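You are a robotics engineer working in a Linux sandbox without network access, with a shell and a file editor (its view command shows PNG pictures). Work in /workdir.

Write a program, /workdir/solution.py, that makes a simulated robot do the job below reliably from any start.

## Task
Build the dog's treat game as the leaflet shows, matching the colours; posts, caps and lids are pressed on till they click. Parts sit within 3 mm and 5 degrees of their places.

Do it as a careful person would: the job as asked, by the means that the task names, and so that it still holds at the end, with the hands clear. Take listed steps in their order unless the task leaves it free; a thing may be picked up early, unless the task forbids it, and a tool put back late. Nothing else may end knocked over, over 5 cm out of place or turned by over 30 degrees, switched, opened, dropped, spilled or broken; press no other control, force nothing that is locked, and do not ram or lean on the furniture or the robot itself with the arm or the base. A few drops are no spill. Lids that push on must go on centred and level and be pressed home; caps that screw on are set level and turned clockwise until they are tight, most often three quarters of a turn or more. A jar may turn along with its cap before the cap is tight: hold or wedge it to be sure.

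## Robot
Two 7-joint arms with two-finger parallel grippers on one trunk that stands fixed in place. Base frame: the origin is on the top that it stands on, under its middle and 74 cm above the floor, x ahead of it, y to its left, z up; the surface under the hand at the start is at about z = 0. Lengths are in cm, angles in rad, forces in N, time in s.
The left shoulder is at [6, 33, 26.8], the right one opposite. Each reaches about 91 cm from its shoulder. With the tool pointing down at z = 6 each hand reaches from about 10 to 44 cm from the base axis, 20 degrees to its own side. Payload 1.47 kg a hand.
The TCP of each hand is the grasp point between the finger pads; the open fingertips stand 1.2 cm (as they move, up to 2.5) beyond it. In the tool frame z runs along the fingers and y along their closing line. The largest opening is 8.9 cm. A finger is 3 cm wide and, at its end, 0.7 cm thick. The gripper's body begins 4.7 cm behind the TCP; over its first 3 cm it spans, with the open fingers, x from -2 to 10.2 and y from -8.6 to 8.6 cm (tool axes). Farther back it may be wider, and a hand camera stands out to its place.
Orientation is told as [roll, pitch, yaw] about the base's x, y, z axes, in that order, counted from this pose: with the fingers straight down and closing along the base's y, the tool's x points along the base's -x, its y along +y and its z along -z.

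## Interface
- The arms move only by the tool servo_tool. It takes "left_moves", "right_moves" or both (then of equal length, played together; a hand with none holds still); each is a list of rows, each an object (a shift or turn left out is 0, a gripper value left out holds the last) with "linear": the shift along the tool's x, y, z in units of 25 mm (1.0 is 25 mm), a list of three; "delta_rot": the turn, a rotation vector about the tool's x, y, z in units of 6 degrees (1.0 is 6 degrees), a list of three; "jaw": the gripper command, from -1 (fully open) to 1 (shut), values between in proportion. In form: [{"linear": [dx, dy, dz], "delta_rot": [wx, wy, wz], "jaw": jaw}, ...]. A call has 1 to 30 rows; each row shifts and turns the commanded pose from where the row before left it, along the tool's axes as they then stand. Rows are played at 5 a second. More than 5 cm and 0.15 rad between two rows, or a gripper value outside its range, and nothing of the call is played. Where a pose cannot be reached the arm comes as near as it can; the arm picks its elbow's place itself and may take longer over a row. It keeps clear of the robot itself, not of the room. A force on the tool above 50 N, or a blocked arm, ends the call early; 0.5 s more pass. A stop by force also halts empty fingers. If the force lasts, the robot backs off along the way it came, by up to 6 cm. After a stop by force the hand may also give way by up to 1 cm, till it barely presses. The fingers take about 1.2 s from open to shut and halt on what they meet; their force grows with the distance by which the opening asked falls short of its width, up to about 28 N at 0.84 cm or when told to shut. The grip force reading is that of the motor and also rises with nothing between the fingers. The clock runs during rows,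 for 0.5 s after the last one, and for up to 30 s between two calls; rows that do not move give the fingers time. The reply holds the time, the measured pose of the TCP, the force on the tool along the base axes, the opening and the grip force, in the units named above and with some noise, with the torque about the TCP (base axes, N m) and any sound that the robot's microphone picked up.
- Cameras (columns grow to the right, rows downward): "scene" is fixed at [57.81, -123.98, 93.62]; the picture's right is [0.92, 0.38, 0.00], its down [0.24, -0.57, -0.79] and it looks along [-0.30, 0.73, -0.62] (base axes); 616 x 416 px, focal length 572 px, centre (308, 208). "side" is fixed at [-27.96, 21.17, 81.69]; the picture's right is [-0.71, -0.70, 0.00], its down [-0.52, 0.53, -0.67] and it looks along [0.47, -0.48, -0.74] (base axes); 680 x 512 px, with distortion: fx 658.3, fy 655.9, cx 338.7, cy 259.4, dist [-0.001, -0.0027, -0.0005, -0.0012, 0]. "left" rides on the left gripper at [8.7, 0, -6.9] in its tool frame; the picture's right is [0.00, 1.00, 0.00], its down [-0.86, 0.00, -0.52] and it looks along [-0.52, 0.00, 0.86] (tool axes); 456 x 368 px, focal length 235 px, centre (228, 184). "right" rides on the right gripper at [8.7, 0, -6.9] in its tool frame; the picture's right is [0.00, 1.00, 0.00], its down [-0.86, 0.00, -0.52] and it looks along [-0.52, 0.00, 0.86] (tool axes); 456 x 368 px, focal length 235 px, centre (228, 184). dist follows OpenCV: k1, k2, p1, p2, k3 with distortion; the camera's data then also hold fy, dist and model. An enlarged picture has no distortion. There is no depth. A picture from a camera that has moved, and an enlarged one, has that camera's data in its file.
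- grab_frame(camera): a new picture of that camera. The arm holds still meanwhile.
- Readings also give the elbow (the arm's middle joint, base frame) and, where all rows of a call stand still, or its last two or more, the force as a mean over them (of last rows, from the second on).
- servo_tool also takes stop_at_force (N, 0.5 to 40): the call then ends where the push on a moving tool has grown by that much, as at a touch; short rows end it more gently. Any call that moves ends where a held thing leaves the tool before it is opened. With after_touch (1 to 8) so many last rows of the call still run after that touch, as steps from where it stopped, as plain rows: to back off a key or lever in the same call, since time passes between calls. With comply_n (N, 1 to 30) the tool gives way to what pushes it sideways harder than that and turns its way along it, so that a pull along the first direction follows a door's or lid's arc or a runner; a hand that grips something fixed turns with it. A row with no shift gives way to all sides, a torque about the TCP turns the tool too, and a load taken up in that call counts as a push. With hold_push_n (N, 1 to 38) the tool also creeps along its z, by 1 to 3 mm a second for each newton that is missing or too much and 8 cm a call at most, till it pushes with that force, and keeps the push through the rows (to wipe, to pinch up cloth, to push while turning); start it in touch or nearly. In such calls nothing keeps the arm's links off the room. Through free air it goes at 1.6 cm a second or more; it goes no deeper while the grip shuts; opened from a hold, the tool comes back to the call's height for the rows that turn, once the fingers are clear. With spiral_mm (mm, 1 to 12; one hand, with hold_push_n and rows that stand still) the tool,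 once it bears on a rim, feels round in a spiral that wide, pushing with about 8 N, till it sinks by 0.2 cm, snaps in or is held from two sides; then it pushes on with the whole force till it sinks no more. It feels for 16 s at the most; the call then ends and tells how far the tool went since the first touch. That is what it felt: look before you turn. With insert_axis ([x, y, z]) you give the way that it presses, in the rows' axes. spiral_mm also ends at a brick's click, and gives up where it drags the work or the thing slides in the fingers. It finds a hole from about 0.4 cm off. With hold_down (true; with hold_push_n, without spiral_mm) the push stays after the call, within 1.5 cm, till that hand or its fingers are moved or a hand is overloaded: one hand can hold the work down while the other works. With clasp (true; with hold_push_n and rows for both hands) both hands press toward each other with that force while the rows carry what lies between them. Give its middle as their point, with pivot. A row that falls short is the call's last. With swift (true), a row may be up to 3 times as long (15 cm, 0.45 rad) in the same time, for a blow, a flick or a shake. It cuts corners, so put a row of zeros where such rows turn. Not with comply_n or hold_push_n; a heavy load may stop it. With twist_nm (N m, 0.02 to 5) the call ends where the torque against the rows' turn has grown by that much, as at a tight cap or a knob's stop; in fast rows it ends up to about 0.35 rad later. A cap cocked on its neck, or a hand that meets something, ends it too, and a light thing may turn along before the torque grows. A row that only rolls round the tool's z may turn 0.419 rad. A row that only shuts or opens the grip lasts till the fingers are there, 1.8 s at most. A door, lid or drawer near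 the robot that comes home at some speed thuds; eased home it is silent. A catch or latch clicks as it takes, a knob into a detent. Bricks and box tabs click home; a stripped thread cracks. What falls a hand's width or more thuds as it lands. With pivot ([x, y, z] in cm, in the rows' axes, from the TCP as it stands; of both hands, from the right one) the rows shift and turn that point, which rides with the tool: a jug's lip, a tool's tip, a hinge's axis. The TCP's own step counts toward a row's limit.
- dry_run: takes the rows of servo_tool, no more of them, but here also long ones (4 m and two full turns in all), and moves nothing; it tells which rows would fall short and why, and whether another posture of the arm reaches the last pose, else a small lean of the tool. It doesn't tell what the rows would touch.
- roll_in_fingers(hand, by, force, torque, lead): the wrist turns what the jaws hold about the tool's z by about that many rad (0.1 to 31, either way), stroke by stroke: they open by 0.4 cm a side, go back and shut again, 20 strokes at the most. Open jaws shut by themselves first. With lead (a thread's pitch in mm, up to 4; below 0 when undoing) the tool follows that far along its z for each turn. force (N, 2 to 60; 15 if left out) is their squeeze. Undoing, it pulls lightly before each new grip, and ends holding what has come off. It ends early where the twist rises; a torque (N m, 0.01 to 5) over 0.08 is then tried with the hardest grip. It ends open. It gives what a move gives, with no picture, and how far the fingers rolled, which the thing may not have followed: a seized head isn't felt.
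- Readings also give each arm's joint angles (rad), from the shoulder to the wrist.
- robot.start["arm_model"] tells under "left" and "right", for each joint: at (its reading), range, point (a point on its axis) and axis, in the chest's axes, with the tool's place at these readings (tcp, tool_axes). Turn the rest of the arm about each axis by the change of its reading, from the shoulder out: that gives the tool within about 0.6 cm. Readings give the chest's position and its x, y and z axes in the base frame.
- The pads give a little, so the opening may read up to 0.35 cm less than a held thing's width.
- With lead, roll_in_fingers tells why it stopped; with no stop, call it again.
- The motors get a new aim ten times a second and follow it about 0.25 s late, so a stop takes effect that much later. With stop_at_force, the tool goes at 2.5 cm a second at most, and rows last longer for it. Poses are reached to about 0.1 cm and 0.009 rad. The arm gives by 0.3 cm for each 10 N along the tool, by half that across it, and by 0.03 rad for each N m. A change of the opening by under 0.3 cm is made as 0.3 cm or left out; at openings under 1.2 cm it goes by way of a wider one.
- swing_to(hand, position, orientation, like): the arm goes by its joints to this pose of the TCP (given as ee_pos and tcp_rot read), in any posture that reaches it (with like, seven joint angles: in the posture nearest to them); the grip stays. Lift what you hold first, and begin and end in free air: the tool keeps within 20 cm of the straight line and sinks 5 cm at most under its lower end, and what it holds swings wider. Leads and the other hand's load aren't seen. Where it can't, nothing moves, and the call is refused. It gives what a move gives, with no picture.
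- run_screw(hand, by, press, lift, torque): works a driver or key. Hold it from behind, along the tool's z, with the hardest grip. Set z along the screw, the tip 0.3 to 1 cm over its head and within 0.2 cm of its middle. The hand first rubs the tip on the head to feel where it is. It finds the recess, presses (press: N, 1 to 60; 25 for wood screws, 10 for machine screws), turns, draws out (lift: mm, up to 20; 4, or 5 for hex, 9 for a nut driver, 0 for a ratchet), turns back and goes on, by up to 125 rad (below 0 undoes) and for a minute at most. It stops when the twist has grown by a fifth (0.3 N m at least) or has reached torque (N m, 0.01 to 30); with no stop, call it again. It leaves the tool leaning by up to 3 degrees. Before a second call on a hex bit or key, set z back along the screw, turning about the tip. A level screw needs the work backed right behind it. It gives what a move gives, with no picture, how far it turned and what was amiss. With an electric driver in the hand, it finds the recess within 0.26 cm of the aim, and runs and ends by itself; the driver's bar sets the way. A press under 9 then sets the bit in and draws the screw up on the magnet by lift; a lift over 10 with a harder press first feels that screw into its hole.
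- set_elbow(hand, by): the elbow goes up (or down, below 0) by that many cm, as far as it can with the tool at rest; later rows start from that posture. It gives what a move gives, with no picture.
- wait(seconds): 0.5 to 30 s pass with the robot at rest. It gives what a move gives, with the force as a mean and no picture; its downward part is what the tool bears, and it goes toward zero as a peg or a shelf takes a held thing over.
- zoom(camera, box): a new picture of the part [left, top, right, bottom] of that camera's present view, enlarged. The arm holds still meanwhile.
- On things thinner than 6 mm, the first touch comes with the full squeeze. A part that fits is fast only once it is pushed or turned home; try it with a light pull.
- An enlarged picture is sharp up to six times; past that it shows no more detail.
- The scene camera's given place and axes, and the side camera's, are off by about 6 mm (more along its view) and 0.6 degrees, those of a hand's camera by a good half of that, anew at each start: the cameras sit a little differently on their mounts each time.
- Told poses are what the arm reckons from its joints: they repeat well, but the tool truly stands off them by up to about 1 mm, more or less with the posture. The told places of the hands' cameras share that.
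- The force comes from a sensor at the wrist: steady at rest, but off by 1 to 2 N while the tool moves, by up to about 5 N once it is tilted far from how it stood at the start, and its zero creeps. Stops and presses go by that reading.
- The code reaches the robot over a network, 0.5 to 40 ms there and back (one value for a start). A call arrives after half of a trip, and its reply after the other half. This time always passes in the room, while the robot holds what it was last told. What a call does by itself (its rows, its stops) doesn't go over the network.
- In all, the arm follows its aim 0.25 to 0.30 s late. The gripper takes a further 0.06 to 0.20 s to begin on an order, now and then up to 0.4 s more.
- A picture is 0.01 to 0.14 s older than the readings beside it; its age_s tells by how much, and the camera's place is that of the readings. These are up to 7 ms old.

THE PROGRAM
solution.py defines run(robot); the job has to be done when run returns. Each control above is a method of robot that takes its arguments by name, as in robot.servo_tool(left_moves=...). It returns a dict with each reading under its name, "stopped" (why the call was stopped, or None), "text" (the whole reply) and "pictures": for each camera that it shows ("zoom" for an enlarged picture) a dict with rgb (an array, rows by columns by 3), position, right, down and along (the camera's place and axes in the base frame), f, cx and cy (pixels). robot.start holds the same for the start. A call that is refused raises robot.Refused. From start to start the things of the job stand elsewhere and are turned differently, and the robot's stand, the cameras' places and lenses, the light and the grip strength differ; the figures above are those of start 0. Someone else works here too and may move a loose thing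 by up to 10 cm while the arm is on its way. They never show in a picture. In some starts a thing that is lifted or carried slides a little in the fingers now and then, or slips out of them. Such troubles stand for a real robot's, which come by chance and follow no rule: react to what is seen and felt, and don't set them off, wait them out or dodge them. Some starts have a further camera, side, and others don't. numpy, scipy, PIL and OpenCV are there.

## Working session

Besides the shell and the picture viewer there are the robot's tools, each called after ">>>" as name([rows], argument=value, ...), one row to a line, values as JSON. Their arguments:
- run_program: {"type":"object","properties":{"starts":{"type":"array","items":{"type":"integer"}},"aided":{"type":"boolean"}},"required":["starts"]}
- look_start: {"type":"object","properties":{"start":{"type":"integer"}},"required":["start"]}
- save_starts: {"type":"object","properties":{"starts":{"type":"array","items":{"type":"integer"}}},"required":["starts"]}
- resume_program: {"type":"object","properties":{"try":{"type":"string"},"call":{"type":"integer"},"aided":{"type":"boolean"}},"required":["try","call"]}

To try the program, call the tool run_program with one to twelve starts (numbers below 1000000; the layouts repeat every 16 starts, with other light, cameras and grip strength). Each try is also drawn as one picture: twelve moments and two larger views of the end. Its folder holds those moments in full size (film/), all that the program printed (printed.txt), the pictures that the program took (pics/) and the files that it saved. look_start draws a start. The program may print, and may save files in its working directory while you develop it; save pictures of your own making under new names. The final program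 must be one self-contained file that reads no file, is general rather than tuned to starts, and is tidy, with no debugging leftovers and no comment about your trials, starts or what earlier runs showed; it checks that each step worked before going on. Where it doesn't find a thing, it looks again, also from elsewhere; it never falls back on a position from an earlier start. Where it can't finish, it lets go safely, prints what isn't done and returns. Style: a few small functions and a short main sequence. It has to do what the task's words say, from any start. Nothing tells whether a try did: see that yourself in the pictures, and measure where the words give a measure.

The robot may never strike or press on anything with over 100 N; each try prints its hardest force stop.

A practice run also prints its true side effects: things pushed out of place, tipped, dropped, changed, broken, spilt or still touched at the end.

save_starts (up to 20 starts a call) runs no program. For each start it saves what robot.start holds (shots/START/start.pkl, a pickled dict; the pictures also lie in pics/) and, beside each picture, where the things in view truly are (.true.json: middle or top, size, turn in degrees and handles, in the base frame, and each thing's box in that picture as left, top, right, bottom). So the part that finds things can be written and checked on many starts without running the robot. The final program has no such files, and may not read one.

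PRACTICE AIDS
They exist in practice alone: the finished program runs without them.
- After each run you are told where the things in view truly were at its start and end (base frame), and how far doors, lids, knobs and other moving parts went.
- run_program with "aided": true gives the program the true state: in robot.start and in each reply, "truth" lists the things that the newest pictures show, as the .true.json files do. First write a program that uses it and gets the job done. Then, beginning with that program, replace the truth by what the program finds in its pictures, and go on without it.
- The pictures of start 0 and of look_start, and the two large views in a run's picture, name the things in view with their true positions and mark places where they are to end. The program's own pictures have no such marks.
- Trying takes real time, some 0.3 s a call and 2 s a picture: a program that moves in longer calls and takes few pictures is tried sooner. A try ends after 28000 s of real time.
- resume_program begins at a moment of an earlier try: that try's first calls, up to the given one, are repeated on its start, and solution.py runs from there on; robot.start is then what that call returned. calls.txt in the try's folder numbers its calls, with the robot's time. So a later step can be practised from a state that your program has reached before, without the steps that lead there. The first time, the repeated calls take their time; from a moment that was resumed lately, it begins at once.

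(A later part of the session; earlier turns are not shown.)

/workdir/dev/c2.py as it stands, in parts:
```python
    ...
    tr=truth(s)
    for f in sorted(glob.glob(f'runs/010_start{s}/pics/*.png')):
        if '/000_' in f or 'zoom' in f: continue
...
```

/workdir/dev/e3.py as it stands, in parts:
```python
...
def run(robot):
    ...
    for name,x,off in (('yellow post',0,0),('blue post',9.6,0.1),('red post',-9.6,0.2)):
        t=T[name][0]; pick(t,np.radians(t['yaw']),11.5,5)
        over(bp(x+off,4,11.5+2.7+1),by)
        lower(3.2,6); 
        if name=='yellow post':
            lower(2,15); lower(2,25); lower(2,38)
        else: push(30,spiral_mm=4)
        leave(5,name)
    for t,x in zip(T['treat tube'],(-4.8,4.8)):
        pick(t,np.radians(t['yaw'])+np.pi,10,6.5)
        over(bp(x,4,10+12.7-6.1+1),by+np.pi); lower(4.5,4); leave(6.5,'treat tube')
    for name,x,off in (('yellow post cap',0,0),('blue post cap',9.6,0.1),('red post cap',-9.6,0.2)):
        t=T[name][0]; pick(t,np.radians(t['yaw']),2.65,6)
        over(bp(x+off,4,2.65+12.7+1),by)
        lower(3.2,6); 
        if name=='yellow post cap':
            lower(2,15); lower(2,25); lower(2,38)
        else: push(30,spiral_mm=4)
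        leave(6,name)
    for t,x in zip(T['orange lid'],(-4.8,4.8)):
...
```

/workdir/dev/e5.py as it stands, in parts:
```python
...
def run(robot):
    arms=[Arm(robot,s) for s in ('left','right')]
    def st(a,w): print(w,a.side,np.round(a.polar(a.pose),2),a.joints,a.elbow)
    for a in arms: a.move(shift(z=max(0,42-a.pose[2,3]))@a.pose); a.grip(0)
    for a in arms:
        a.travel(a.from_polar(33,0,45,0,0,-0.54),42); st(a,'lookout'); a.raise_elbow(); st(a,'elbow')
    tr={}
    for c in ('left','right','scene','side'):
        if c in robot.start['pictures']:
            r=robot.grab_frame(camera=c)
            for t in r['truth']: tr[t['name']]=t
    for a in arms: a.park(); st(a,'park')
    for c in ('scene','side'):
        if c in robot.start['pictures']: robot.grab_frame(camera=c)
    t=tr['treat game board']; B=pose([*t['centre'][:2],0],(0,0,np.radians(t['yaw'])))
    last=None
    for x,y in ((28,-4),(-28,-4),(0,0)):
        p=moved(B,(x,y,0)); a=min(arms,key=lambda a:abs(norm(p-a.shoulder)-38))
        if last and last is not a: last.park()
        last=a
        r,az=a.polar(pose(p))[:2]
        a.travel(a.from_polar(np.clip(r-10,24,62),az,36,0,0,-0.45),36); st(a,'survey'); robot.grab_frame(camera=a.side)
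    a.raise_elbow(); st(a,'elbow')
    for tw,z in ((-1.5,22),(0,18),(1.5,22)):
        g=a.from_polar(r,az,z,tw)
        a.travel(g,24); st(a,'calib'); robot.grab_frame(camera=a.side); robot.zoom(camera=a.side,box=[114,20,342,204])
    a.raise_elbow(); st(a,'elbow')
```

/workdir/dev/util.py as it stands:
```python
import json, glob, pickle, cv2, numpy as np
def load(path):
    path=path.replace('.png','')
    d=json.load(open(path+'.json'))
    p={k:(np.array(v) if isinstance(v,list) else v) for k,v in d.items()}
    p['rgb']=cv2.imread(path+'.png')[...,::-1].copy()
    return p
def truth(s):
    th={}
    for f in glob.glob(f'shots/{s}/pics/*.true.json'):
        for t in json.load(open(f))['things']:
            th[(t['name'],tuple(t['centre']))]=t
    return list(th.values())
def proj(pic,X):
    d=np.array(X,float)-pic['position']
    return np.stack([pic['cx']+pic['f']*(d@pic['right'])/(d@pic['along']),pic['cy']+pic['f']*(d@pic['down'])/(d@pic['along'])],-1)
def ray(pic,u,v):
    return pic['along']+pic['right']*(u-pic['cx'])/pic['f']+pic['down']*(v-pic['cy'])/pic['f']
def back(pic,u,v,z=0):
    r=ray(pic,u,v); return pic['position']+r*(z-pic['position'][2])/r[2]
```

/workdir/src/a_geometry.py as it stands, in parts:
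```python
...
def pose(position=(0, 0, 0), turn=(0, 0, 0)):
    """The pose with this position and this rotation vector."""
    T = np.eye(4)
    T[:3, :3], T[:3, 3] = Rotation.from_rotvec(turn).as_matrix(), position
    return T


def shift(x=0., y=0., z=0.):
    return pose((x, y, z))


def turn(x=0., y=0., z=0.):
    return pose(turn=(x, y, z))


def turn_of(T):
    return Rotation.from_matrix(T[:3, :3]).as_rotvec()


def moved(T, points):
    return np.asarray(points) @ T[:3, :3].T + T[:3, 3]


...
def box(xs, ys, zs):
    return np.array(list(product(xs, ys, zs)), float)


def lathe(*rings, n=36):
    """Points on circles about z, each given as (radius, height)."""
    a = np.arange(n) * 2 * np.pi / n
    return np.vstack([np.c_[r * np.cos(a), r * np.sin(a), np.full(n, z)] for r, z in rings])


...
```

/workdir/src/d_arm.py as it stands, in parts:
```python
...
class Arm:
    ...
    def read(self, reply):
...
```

View /workdir/dev/a.png

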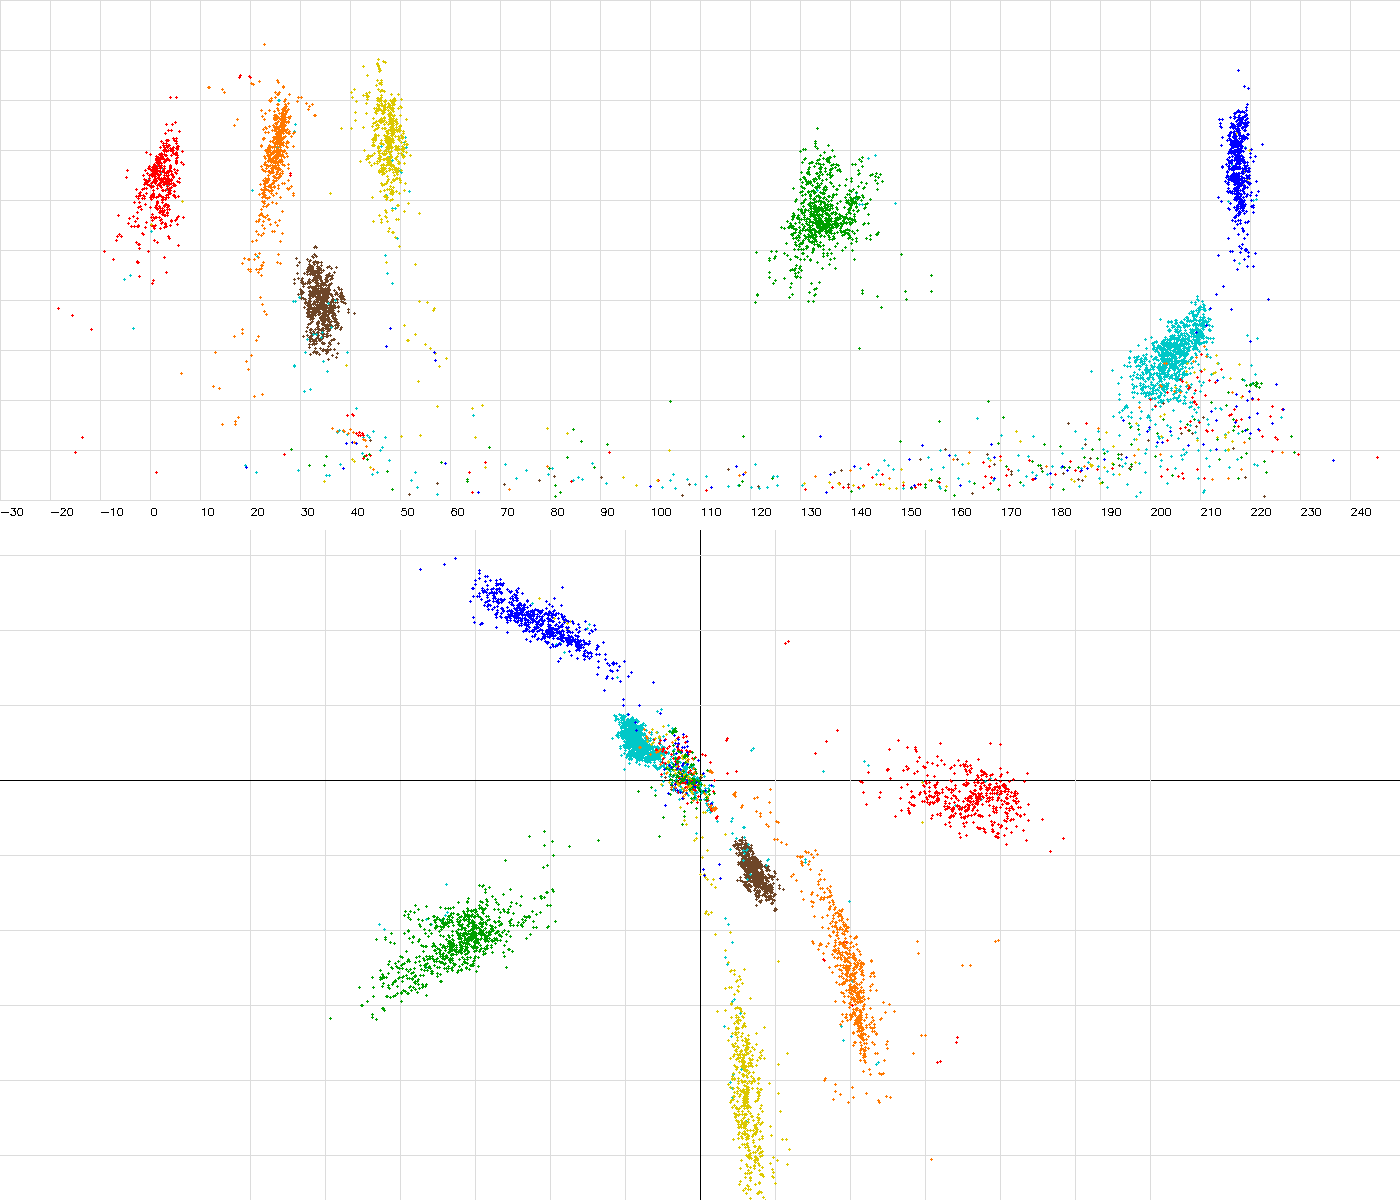

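```bash
cd /workdir; cat > src/b_kit.py <<'EOF'

# ---------------------------------------------------------------- the kit
# A part's frame has its origin in the middle of its foot, z up and x along its slot or pins.
# The board's x runs along the row of sockets.

SOCKETS = {'red': -9.6, 'yellow': 0., 'blue': 9.6}
SOCKET_ROW, WELL_ROW, BOARD_TOP = 4., -4.2, 2.7


@dataclass
class Piece:
    """A convex solid, or a hole in one, whose outline is looked for in the pictures."""
    corners: np.ndarray
    colour: str
    hole: bool = False


def square(half, *heights):
    return box((-half, half), (-half, half), heights)


def board_pieces(colour):
    pieces = [Piece(box((-14.5, 14.5), (-8.5, 8.5), (0.3, BOARD_TOP)), colour)]
    for name, x in SOCKETS.items():
        pieces += [Piece(square(half, BOARD_TOP) + (x, SOCKET_ROW, 0), name, hole)
                   for half, hole in ((2.2, False), (1.56, True))]
    return pieces


def tube_pieces(colour):
    bosses = [moved(shift(z=6.5) @ turn(y=side * np.pi / 2), lathe((0.8, 2.15), (0.8, 3.1))) for side in (1, -1)]
    return [Piece(lathe((2.2, 10)), colour), Piece(lathe((1.93, 10)), colour, True),
            Piece(lathe((2.2, 0), (2.2, 0.8)), colour)] + [Piece(boss, colour) for boss in bosses]


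SHAPES = {
    'board': board_pieces,
    'post': lambda colour: [Piece(square(1.486, 0.01, 11.99), colour)],
    'tube': tube_pieces,
    'cap': lambda colour: [Piece(square(1.885, 0.01, 1.99), colour)],
    'lid': lambda colour: [Piece(lathe((2.5, 0), (2.5, 1.5)), colour)],
    'cup': lambda colour: [Piece(lathe((2.5, 0), (2.5, 1.2), (1.7, 3.1)), colour),
                           Piece(lathe((0.93, 3), (0.93, 4.6)), colour)],
}
SYMMETRY = {'board': 1, 'post': 2, 'tube': 2, 'cap': 4, 'lid': 0, 'cup': 0}


class Thing:
    def __init__(self, kind, colour, at=None):
        self.kind, self.colour, self.pose = kind, colour, at
        self.pieces = SHAPES[kind](colour)
        self.corners = np.vstack([piece.corners for piece in self.pieces])
        self.middle = (self.corners.min(0) + self.corners.max(0)) / 2

    def __str__(self):
        return self.kind if self.kind in ('board', 'tube') else f'{self.colour} {self.kind}'

    def centre(self):
        return moved(self.pose, self.middle)

EOF
cat > src/c_vision.py <<'EOF'

# ---------------------------------------------------------------- seeing

# Typical values of log(red / green) and log(blue / green).
COLOURS = {
    'grey': [(0, 0), (-0.07, 0.04), (0.04, -0.08), (-0.06, 0.2)],
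    'table': [(-0.16, 0.09), (-0.24, 0.17)],
    'wood': [(0.14, -0.24), (0.21, -0.38), (0.28, -0.5)],
    'red': [(0.55, 0.02), (0.95, -0.1)],
    'orange': [(0.38, -0.33), (0.46, -0.62), (0.56, -0.95)],
    'yellow': [(0.11, -0.6), (0.16, -1.05)],
    'green': [(-0.45, -0.28), (-0.8, -0.52)],
    'blue': [(-0.29, 0.38), (-0.58, 0.54)],
}


def camera_pose(picture):
    axes = np.array([picture['right'], picture['down'], picture['along']]).T
    return pose(picture['position'], Rotation.from_matrix(axes).as_rotvec())


def sample(image, uv, outside=0.):
    uv = np.float32(uv)
    flat = uv.reshape(-1, uv.shape[-2], 2)
    values = [cv2.remap(image, flat[i:i + 30000], None, cv2.INTER_LINEAR, borderValue=outside)
              for i in range(0, len(flat), 30000)]
    return np.concatenate(values).reshape(uv.shape[:-1] + image.shape[2:])


class View:
    """A picture with its camera, and each pixel's colour by name."""

    def __init__(self, picture, mount_error=None):
        self.told = camera_pose(picture)
        self.pose = self.told if mount_error is None else self.told @ mount_error
        self.f, self.centre = picture['f'], np.array([picture['cx'], picture['cy']]) - 0.5
        self.rgb = cv2.GaussianBlur(np.float32(picture['rgb']), (0, 0), 0.7)
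        self.size = np.array(self.rgb.shape[1::-1])
        log = np.log(self.rgb + 6)
        a, b = log[..., 0] - log[..., 1], log[..., 2] - log[..., 1]
        nearest = np.argmin([np.min([np.hypot(a - p, b - q) for p, q in typical], 0)
                             for typical in COLOURS.values()], 0)
        self.maps = {name: np.float32(nearest == i) for i, name in enumerate(COLOURS)}
        self.maps['pale'] = np.log(self.rgb.min(2) + 10) / 0.3

    def project(self, points, camera=None):
        q = moved(inv(self.pose if camera is None else camera), points)
        return q[..., :2] / np.maximum(q[..., 2:], 0.5) * self.f + self.centre

    def shows(self, uv, margin=3):
        return ((uv > margin) & (uv < self.size - 1 - margin)).all(-1)

    def scale(self, point):
        """Pixels for each cm at that point."""
        return self.f / norm(point - self.pose[:3, 3])

    def hull(self, points):
        uv = self.project(points)
        order = cv2.convexHull(np.float32(uv), returnPoints=False)[:, 0]
        return order, uv[order]

    def depth(self, thing, piece):
        """Orders pieces from back to front; everything else stands in front of the board."""
        return 1e4 if thing.kind == 'board' else norm(moved(thing.pose, piece.corners.mean(0)) - self.pose[:3, 3])

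    def paint(self, things):
        """For each pixel the depth and the colour of the foremost opaque piece."""
        depth, colour = np.full(self.size[::-1], 1e5, np.float32), np.zeros(self.size[::-1], np.uint8)
        pieces = [(thing, piece) for thing in things for piece in thing.pieces if piece.colour != 'pale']
        for thing, piece in sorted(pieces, key=lambda pair: -self.depth(*pair)):
            polygon = np.int32(np.clip(self.hull(moved(thing.pose, piece.corners))[1], -3e4, 3e4).round())
            cv2.fillConvexPoly(depth, polygon, self.depth(thing, piece))
            cv2.fillConvexPoly(colour, polygon, 0 if piece.hole else list(COLOURS).index(piece.colour))
        return depth, colour

    def outline(self, thing, others=()):
        """Yields each piece's colour, the points of its outline that should show, and their outward normals."""
        depth, colour = self.paint([thing, *others])
        for piece in thing.pieces:
            order, uv = self.hull(moved(thing.pose, piece.corners))
            corners = piece.corners[np.r_[order, order[0]]]
            length = np.r_[0, np.cumsum(norm(np.diff(corners, axis=0), axis=1))]
            along = np.arange(0.1, length[-1], max(0.2, length[-1] / 150))
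            points = np.column_stack([np.interp(along, length, c) for c in corners.T])
            way = (np.roll(uv, -1, 0) - uv)[np.searchsorted(length, along) - 1]
            normals = way[:, ::-1] * (1, -1) / (norm(way, axis=1)[:, None] + 1e-9) * (-1 if piece.hole else 1)
            uv = self.project(moved(thing.pose, points))
            keep = self.shows(uv, 5)
            points, normals, uv = points[keep], normals[keep], uv[keep]
            inner, outer = (tuple(np.int32((uv + side * normals).round()).T[::-1]) for side in (-2, 3))
            keep = depth[inner] > self.depth(thing, piece) - 0.01
            if piece.colour != 'pale':
                keep &= colour[outer] != list(COLOURS).index(piece.colour)
            if keep.any():
                yield piece.colour, points[keep], normals[keep]

    def edges(self, uv, normals, colour, reach):
        """Where that colour ends along each normal, within reach pixels, and whether it does."""
        steps = np.arange(-reach - 3, reach + 3.1, 0.5)
        rays = uv[:, None] + normals[:, None] * steps[:, None]
        values = sample(self.maps[colour], rays)
        drop = np.clip(values[:, :-6] - values[:, 6:], 0, None)
        best = np.argmax(np.minimum(drop, 1) * (1 - 0.5 * (steps[3:-3] / (reach + 2)) ** 2) + 0.01 * drop, 1)
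        found = drop[np.arange(len(uv)), best] > (0.2 if colour == 'pale' else 0.45)
        rgb = sample(self.rgb, rays)
        contrast, at = norm(rgb[:, 2:] - rgb[:, :-2], axis=2) ** 3, steps[3:-3][best]
        for _ in range(2):
            weights = contrast * (abs(steps[1:-1] - at[:, None]) <= 1.6) + 1e-9
            at = weights @ steps[1:-1] / weights.sum(1)
        return uv + normals * at[:, None], found & self.shows(uv + normals * at[:, None])


def fit(thing, views, others, spread, reach=0.6, camera_spread=None):
    """Moves the thing till its outline lies on the edges seen; returns the share of it that does.

    spread tells how far it may be off: shifts along the base's axes and turns about them.
    With camera_spread the views' common error of mounting is found too, and returned instead.
    """
    centre = pose(thing.centre())
    start, spread = inv(centre) @ thing.pose, np.r_[spread, [] if camera_spread is None else camera_spread]
    x, share = np.zeros(len(spread)), 0.

    def misses(x):
        T = centre @ pose(x[:3], x[3:6]) @ start
        error = None if camera_spread is None else pose(x[6:9], x[9:])
        return np.concatenate([((view.project(moved(T, points), None if error is None else view.told @ error) - edges)
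                                * normals).sum(1) / scale for view, points, normals, edges, scale in seen])

    for reach in (reach, reach / 2, 0.2, 0.1):
        seen, wanted = [], 0
        for view in views:
            scale = view.scale(thing.centre())
            for colour, points, normals in view.outline(thing, others):
                edges, found = view.edges(view.project(moved(thing.pose, points)), normals, colour, max(2, round(reach * scale)))
                seen.append((view, points[found], normals[found], edges[found], scale))
                wanted += len(points)
        if sum(len(s[1]) for s in seen) < 12:
            return 0.
        x = least_squares(lambda x: np.r_[misses(x) / 0.02, x / spread], x, loss='cauchy',
                          f_scale=max(1, reach / 0.1), x_scale=spread, max_nfev=25, ftol=1e-4).x
        thing.pose = centre @ pose(x[:3], x[3:6]) @ start
        if camera_spread is not None:
            for view in views:
                view.pose = view.told @ pose(x[6:9], x[9:])
        tolerance = np.concatenate([np.full(len(s[1]), max(0.08, 1.2 / s[4])) for s in seen])
        share = np.sum(abs(misses(x)) < tolerance) / wanted
    return share


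ON_TABLE = np.array([1, 1, 0.05, 0.003, 0.003, 0.3])
LOOSE = np.array([1, 1, 0.3, 0.05, 0.05, 0.3])


def evidence(view, colour, known):
    """For each pixel: 1 where it speaks for a thing of that colour, -1 where against."""
    maps = view.maps
    if colour == 'pale':
        near = [cv2.GaussianBlur(m, (0, 0), view.f / 20) for m in (maps['table'] * maps['pale'], maps['table'])]
        paler = cv2.dilate(maps['pale'], np.ones((3, 3))) - near[0] / (near[1] + 1e-6)
        votes = np.clip(paler * 2 - 1, -1, 1) * np.clip(near[1] * 5, 0, 1)
    elif colour == 'table':
        votes = maps['table'] - maps['grey']
    else:
        votes = 1.2 * maps[colour] - 0.2 - 0.8 * (maps['table'] + (colour != 'wood') * maps['wood'])
    taken = np.uint8(view.paint(known)[1] == list(COLOURS).index(colour)) if colour in COLOURS else 0
    return np.float32(votes * (cv2.dilate(taken, np.ones((5, 5))) == 0) if np.any(taken) else votes)


def probes(thing):
    """Groups of points on the thing, each with the colour that should show there."""
    groups = []
    for piece in thing.pieces:
        middle = piece.corners.mean(0)
        corners = piece.corners[::max(1, len(piece.corners) // 12)] - middle
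        if not piece.hole:
            sizes = (0.93,) if np.ptp(corners[:, 2]) == 0 else (0.85, 0.55, 0.2)
            groups.append((piece.colour, np.vstack([middle + corners * size for size in sizes])))
    if thing.kind == 'tube':
        groups.append(('table', lathe((3.6, 1), (3.6, 9), n=8)))
    return groups


def search(thing, views, known, around, radius, rest=np.eye(4)):
    """The likeliest pose of the thing lying like rest on the table, and its score (1 at best)."""
    groups = probes(thing)
    votes = [{colour: evidence(view, colour, known) for colour in dict(groups)} for view in views]
    pitch = 1.2 if thing.kind == 'board' else 0.5
    line = np.arange(-radius, radius, pitch)
    places = box(line + around[0], line + around[1], [0])
    for other in known:
        if other.kind == thing.kind:
            places = places[norm((places - other.centre())[:, :2], axis=1) > 3.5]

    def scores(places, T, groups):
        total, weight = 0., 0.6
        for view, vote in zip(views, votes):
            for colour, points in groups:
                total += sample(vote[colour], view.project(places[:, None] + moved(T, points))).mean(1) / len(groups)
            weight += view.shows(view.project(places + moved(T, thing.middle)))
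        return total / weight

    colour, points = groups[thing.kind == 'tube']
    rough = scores(places, rest, [(colour, points.mean(0) + (points - points.mean(0))[::3] * 0.5)])
    places = places[np.argsort(-rough)[:1500 if thing.kind == 'tube' else 300]]
    symmetry = SYMMETRY[thing.kind] if rest[2, 2] > 0.9 else 1
    turns = [turn(z=yaw) @ rest for yaw in np.arange(0, 2 * np.pi / symmetry, np.pi / 18)] if symmetry else [rest]
    table = np.array([scores(places, T, groups) for T in turns])
    i, j = np.unravel_index(np.argmax(table), table.shape)
    return pose(places[j]) @ turns[i], table[i, j]

EOF
cat > dev/lib.py <<'EOF'
import sys,os,glob,json,time
sys.path.insert(0,'/workdir/dev')
from util import load, truth
exec(''.join(open(f).read() for f in sorted(glob.glob('/workdir/src/*.py'))))
np.set_printoptions(precision=2,suppress=True,linewidth=160)
def yaw_of(T): return np.degrees(np.arctan2(T[1,0],T[0,0]))
def draw(view,things,sc=2,others=()):
    im=cv2.resize(np.clip(view.rgb,0,255).astype(np.uint8)[...,::-1],None,fx=sc,fy=sc,interpolation=cv2.INTER_CUBIC).copy()
    things=[t for t in things if t.pose is not None]
    for t in things:
        for c,P,n in view.outline(t,[o for o in [*things,*others] if o is not t]):
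            for u in view.project(moved(t.pose,P)): cv2.circle(im,tuple(np.round((u+0.5)*sc-0.5).astype(int)),1 if sc>1.5 else 0,(255,0,255),-1)
    return im
def tile(ims,cols,out='dev/a.png'):
    H=max(i.shape[0] for i in ims);W=max(i.shape[1] for i in ims)
    M=np.zeros(((len(ims)+cols-1)//cols*H,cols*W,3),np.uint8)
    for k,i in enumerate(ims): M[k//cols*H:k//cols*H+i.shape[0],k%cols*W:k%cols*W+i.shape[1]]=i
    cv2.imwrite(out,M)
EOF
cat > dev/t1.py <<'EOF'
exec(open('/workdir/dev/lib.py').read())
NAME={'treat game board':'board','treat tube':'tube'}
for s in map(int,sys.argv[1:]):
    t0=time.time()
    fs=sorted(f for f in glob.glob(f'runs/010_start{s}/pics/*.png') if '/000_' not in f)
    hand=[f for f in fs if 'left' in f or 'right' in f]; zo=[f for f in fs if 'zoom' in f]; fixed=[f for f in fs if 'scene' in f or 'side' in f][2:]
    V={f:View(load(f)) for f in fs}
    tr=truth(s)
    def report(t,sc,sh=0):
        c=t.centre(); cand=[q for q in tr if NAME.get(q['name'],q['name'].replace('post cap','cap'))==str(t)]
        q=min(cand,key=lambda q:norm(c[:2]-q['centre'][:2])); m={'post':90}.get(t.kind,360/max(1,SYMMETRY[t.kind]))
        dy=(yaw_of(t.pose)-q['yaw']+m/2)%m-m/2 if SYMMETRY[t.kind] else 0
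        return f"{str(t).replace(' ','')}:{sc:.2f}/{sh:.2f} e={norm(c[:2]-q['centre'][:2]):.1f},{dy:.0f}"
    board=Thing('board','wood'); board.pose,sc=search(board,[V[f] for f in hand[:2]+fixed],[],(35,0),75); out=[report(board,sc)]
    sh=fit(board,[V[f] for f in hand[4:5]],[],LOOSE,reach=2); out.append(report(board,sc,sh))
    side='left' if 'left' in hand[-1] else 'right'
    cv=[V[f] for f in hand[4:]+zo]
    board.pose=pose([*board.pose[:2,3],0],(0,0,np.radians(yaw_of(board.pose))))
    sh=fit(board,cv,[],[1,1,.01,.001,.001,.1],reach=1,camera_spread=[.4,.4,.4,.01,.01,.01]); out.append(report(board,sc,sh))
    E=inv(cv[0].told)@cv[0].pose; out.append(f'E={E[:3,3]} {np.degrees(turn_of(E))}\n   ')
    for f in hand:
        if side in f: V[f].pose=V[f].told@E
    views=[V[f] for f in hand[:5]]; known=[board]
    for kind,cs in (('post',SOCKETS),('cap',SOCKETS),('lid',['orange']*2),('cup',['green']*3),('tube',['pale']*2)):
        for c in cs:
            t=Thing(kind,c); t.pose,sc=search(t,views,known,board.centre(),60)
            sh=fit(t,views,known,ON_TABLE); known.append(t); out.append(report(t,sc,sh))
    print(s,' '.join(out),round(time.time()-t0,1))
    tile([draw(v,known,1.5) for v in views],3)
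EOF
python3 dev/t1.py 1 3 4
```

```text
1 board:0.00/0.00 e=92.9,73 board:0.00/0.00 e=92.9,73 board:0.00/0.00 e=92.9,73 E=[0. 0. 0.] [ 0.  0. -0.]
    redpost:0.00/0.00 e=125.2,-24 yellowpost:0.00/0.00 e=124.0,35 bluepost:0.00/0.00 e=129.6,-29 redcap:0.00/0.00 e=95.5,25 yellowcap:0.00/0.00 e=98.6,-4 bluecap:0.10/0.00 e=51.8,-20 orangelid:0.00/0.00 e=71.4,0 orangelid:0.00/0.00 e=75.1,0 greencup:0.62/0.00 e=103.9,0 greencup:0.58/0.23 e=108.1,0 greencup:0.54/0.31 e=99.0,0 tube:0.52/0.24 e=44.6,89 tube:0.50/0.17 e=50.1,60 18.1
3 board:-0.03/0.00 e=0.2,-2 board:-0.03/0.95 e=0.4,0 board:-0.03/0.96 e=0.1,-0 E=[ 0.21 -0.12  0.46] [-0.22  0.18  0.47]
    redpost:0.71/0.97 e=0.2,-5 yellowpost:0.87/0.46 e=1.0,-40 bluepost:0.79/0.87 e=0.2,-4 redcap:0.79/0.86 e=0.2,2 yellowcap:0.70/0.86 e=0.2,-1 bluecap:0.85/0.92 e=0.1,-1 orangelid:0.69/0.93 e=0.1,0 orangelid:0.55/0.94 e=0.1,0 greencup:0.86/0.85 e=0.3,0 greencup:0.85/0.89 e=0.1,0 greencup:0.79/0.91 e=0.2,0 tube:0.51/0.26 e=10.4,-83 tube:0.40/0.21 e=43.7,-26 19.8
4 board:-0.07/0.00 e=58.1,-9 board:-0.07/0.00 e=58.1,-9 board:-0.07/0.00 e=58.1,-9 E=[0. 0. 0.] [-0.  0. -0.]
    redpost:0.09/0.00 e=72.2,-40 yellowpost:0.06/0.00 e=76.0,-36 bluepost:0.14/0.32 e=24.6,32 redcap:0.17/0.00 e=78.5,-38 yellowcap:0.00/0.39 e=23.8,-35 bluecap:0.11/0.00 e=54.6,-36 orangelid:0.91/0.74 e=0.3,0 orangelid:0.82/0.68 e=0.2,0 greencup:0.86/0.88 e=0.1,0 greencup:0.83/0.94 e=0.2,0 greencup:0.83/0.85 e=0.1,0 tube:0.47/0.21 e=35.4,83 tube:0.47/0.20 e=52.9,-29 22.5
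```

```bash
cd /workdir && ls -la . src dev runs && cat src/a_geometry.py src/b_kit.py
```

```text
.:
total 40
drwxr-xr-x  8 agent agent 4096 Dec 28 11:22 .
drwxr-xr-x 22 root  root  4096 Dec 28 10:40 ..
drwxr-xr-x  2 agent agent 4096 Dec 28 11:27 dev
drwxr-xr-x  2 agent agent 4096 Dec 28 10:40 pics
drwxr-xr-x 22 agent agent 4096 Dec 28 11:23 runs
drwxr-xr-x 26 agent agent 4096 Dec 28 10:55 shots
-rw-r--r--  1 agent agent 6859 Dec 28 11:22 solution.py
drwxr-xr-x  2 agent agent 4096 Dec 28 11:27 src
drwxr-xr-x  3 agent agent 4096 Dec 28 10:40 start0

dev:
total 16292
drwxr-xr-x 2 agent agent    4096 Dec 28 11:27 .
drwxr-xr-x 8 agent agent    4096 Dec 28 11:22 ..
-rw-r--r-- 1 agent agent 1939817 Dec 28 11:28 a.png
-rw-r--r-- 1 agent agent 2113655 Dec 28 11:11 b.png
-rw-r--r-- 1 agent agent    3484 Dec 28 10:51 base.py
-rw-r--r-- 1 agent agent    1349 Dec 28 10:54 c1.py
-rw-r--r-- 1 agent agent    2306 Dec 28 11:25 c2.py
-rw-r--r-- 1 agent agent    1601 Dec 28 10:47 e1.py
-rw-r--r-- 1 agent agent    1174 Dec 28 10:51 e2.py
-rw-r--r-- 1 agent agent    3087 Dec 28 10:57 e3.py
-rw-r--r-- 1 agent agent    1265 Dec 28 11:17 e4.py
-rw-r--r-- 1 agent agent    1533 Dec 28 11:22 e5.py
-rw-r--r-- 1 agent agent     256 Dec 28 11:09 fix0.npy
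-rw-r--r-- 1 agent agent    1052 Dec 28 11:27 lib.py
-rw-r--r-- 1 agent agent 3164522 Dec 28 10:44 m0.png
-rw-r--r-- 1 agent agent 3092550 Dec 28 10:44 m1.png
-rw-r--r-- 1 agent agent    1318 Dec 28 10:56 m1.py
-rw-r--r-- 1 agent agent 3299878 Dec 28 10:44 m2.png
-rw-r--r-- 1 agent agent    3562 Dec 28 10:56 m2.py
-rw-r--r-- 1 agent agent 2965074 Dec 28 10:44 m3.png
-rw-r--r-- 1 agent agent     493 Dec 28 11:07 m3.py
-rw-r--r-- 1 agent agent    1256 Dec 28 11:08 m4.py
-rw-r--r-- 1 agent agent    1221 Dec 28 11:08 m5.py
-rw-r--r-- 1 agent agent     604 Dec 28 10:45 mont.py
-rw-r--r-- 1 agent agent     674 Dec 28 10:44 summ.py
-rw-r--r-- 1 agent agent    1990 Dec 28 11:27 t1.py
-rw-r--r-- 1 agent agent     871 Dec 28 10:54 util.py
-rw-r--r-- 1 agent agent    5420 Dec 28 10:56 vis0.py

runs:
total 88
drwxr-xr-x 22 agent agent 4096 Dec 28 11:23 .
drwxr-xr-x  8 agent agent 4096 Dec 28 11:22 ..
drwxr-xr-x  4 agent agent 4096 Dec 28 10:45 002_start3
drwxr-xr-x  4 agent agent 4096 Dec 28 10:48 003_start0
drwxr-xr-x  4 agent agent 4096 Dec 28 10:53 004_start0
drwxr-xr-x  4 agent agent 4096 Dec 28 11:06 006_start0
drwxr-xr-x  4 agent agent 4096 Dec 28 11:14 007_start0
drwxr-xr-x  4 agent agent 4096 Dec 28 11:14 007_start16
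drwxr-xr-x  4 agent agent 4096 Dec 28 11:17 008_start0
drwxr-xr-x  4 agent agent 4096 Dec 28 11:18 009_start0
drwxr-xr-x  4 agent agent 4096 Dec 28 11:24 010_start1
drwxr-xr-x  4 agent agent 4096 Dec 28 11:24 010_start10
drwxr-xr-x  4 agent agent 4096 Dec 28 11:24 010_start11
drwxr-xr-x  4 agent agent 4096 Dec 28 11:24 010_start12
drwxr-xr-x  4 agent agent 4096 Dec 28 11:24 010_start2
drwxr-xr-x  4 agent agent 4096 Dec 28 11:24 010_start3
drwxr-xr-x  4 agent agent 4096 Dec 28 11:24 010_start4
drwxr-xr-x  4 agent agent 4096 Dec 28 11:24 010_start5
drwxr-xr-x  4 agent agent 4096 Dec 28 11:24 010_start6
drwxr-xr-x  4 agent agent 4096 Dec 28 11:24 010_start7
drwxr-xr-x  4 agent agent 4096 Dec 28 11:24 010_start8
drwxr-xr-x  4 agent agent 4096 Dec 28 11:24 010_start9

src:
total 32
drwxr-xr-x 2 agent agent  4096 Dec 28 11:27 .
drwxr-xr-x 8 agent agent  4096 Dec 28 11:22 ..
-rw-r--r-- 1 agent agent  1528 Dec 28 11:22 a_geometry.py
-rw-r--r-- 1 agent agent  2227 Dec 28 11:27 b_kit.py
-rw-r--r-- 1 agent agent 10898 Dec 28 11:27 c_vision.py
-rw-r--r-- 1 agent agent  3798 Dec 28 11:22 d_arm.py
"""Builds the dog's treat game: posts, tubes, caps, lids and cups, in the leaflet's order.

Lengths are in cm, angles in rad. A pose is a 4 x 4 matrix.
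"""
from dataclasses import dataclass, field
from itertools import product

import cv2
import numpy as np
from numpy.linalg import inv, norm
from scipy.optimize import least_squares
from scipy.spatial.transform import Rotation


# ---------------------------------------------------------------- geometry

def pose(position=(0, 0, 0), turn=(0, 0, 0)):
    """The pose with this position and this rotation vector."""
    T = np.eye(4)
    T[:3, :3], T[:3, 3] = Rotation.from_rotvec(turn).as_matrix(), position
    return T


def shift(x=0., y=0., z=0.):
    return pose((x, y, z))


def turn(x=0., y=0., z=0.):
    return pose(turn=(x, y, z))


def turn_of(T):
    return Rotation.from_matrix(T[:3, :3]).as_rotvec()


def moved(T, points):
    return np.asarray(points) @ T[:3, :3].T + T[:3, 3]


def wrap(angle):
    return (angle + np.pi) % (2 * np.pi) - np.pi


def box(xs, ys, zs):
    return np.array(list(product(xs, ys, zs)), float)


def lathe(*rings, n=36):
    """Points on circles about z, each given as (radius, height)."""
    a = np.arange(n) * 2 * np.pi / n
    return np.vstack([np.c_[r * np.cos(a), r * np.sin(a), np.full(n, z)] for r, z in rings])


def hand_pose(position, heading, tilt=0.):
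    """Fingers down, the camera's side toward heading; tilt leans the fingers that way."""
    return pose(position, (0, 0, heading)) @ turn(x=np.pi) @ turn(y=tilt)


# ---------------------------------------------------------------- the kit
# A part's frame has its origin in the middle of its foot, z up and x along its slot or pins.
# The board's x runs along the row of sockets.

SOCKETS = {'red': -9.6, 'yellow': 0., 'blue': 9.6}
SOCKET_ROW, WELL_ROW, BOARD_TOP = 4., -4.2, 2.7


@dataclass
class Piece:
    """A convex solid, or a hole in one, whose outline is looked for in the pictures."""
    corners: np.ndarray
    colour: str
    hole: bool = False


def square(half, *heights):
    return box((-half, half), (-half, half), heights)


def board_pieces(colour):
    pieces = [Piece(box((-14.5, 14.5), (-8.5, 8.5), (0.3, BOARD_TOP)), colour)]
    for name, x in SOCKETS.items():
        pieces += [Piece(square(half, BOARD_TOP) + (x, SOCKET_ROW, 0), name, hole)
                   for half, hole in ((2.2, False), (1.56, True))]
    return pieces


def tube_pieces(colour):
    bosses = [moved(shift(z=6.5) @ turn(y=side * np.pi / 2), lathe((0.8, 2.15), (0.8, 3.1))) for side in (1, -1)]
    return [Piece(lathe((2.2, 10)), colour), Piece(lathe((1.93, 10)), colour, True),
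            Piece(lathe((2.2, 0), (2.2, 0.8)), colour)] + [Piece(boss, colour) for boss in bosses]


SHAPES = {
    'board': board_pieces,
    'post': lambda colour: [Piece(square(1.486, 0.01, 11.99), colour)],
    'tube': tube_pieces,
    'cap': lambda colour: [Piece(square(1.885, 0.01, 1.99), colour)],
    'lid': lambda colour: [Piece(lathe((2.5, 0), (2.5, 1.5)), colour)],
    'cup': lambda colour: [Piece(lathe((2.5, 0), (2.5, 1.2), (1.7, 3.1)), colour),
                           Piece(lathe((0.93, 3), (0.93, 4.6)), colour)],
}
SYMMETRY = {'board': 1, 'post': 2, 'tube': 2, 'cap': 4, 'lid': 0, 'cup': 0}


class Thing:
    def __init__(self, kind, colour, at=None):
        self.kind, self.colour, self.pose = kind, colour, at
        self.pieces = SHAPES[kind](colour)
        self.corners = np.vstack([piece.corners for piece in self.pieces])
        self.middle = (self.corners.min(0) + self.corners.max(0)) / 2

    def __str__(self):
        return self.kind if self.kind in ('board', 'tube') else f'{self.colour} {self.kind}'

    def centre(self):
        return moved(self.pose, self.middle)
```

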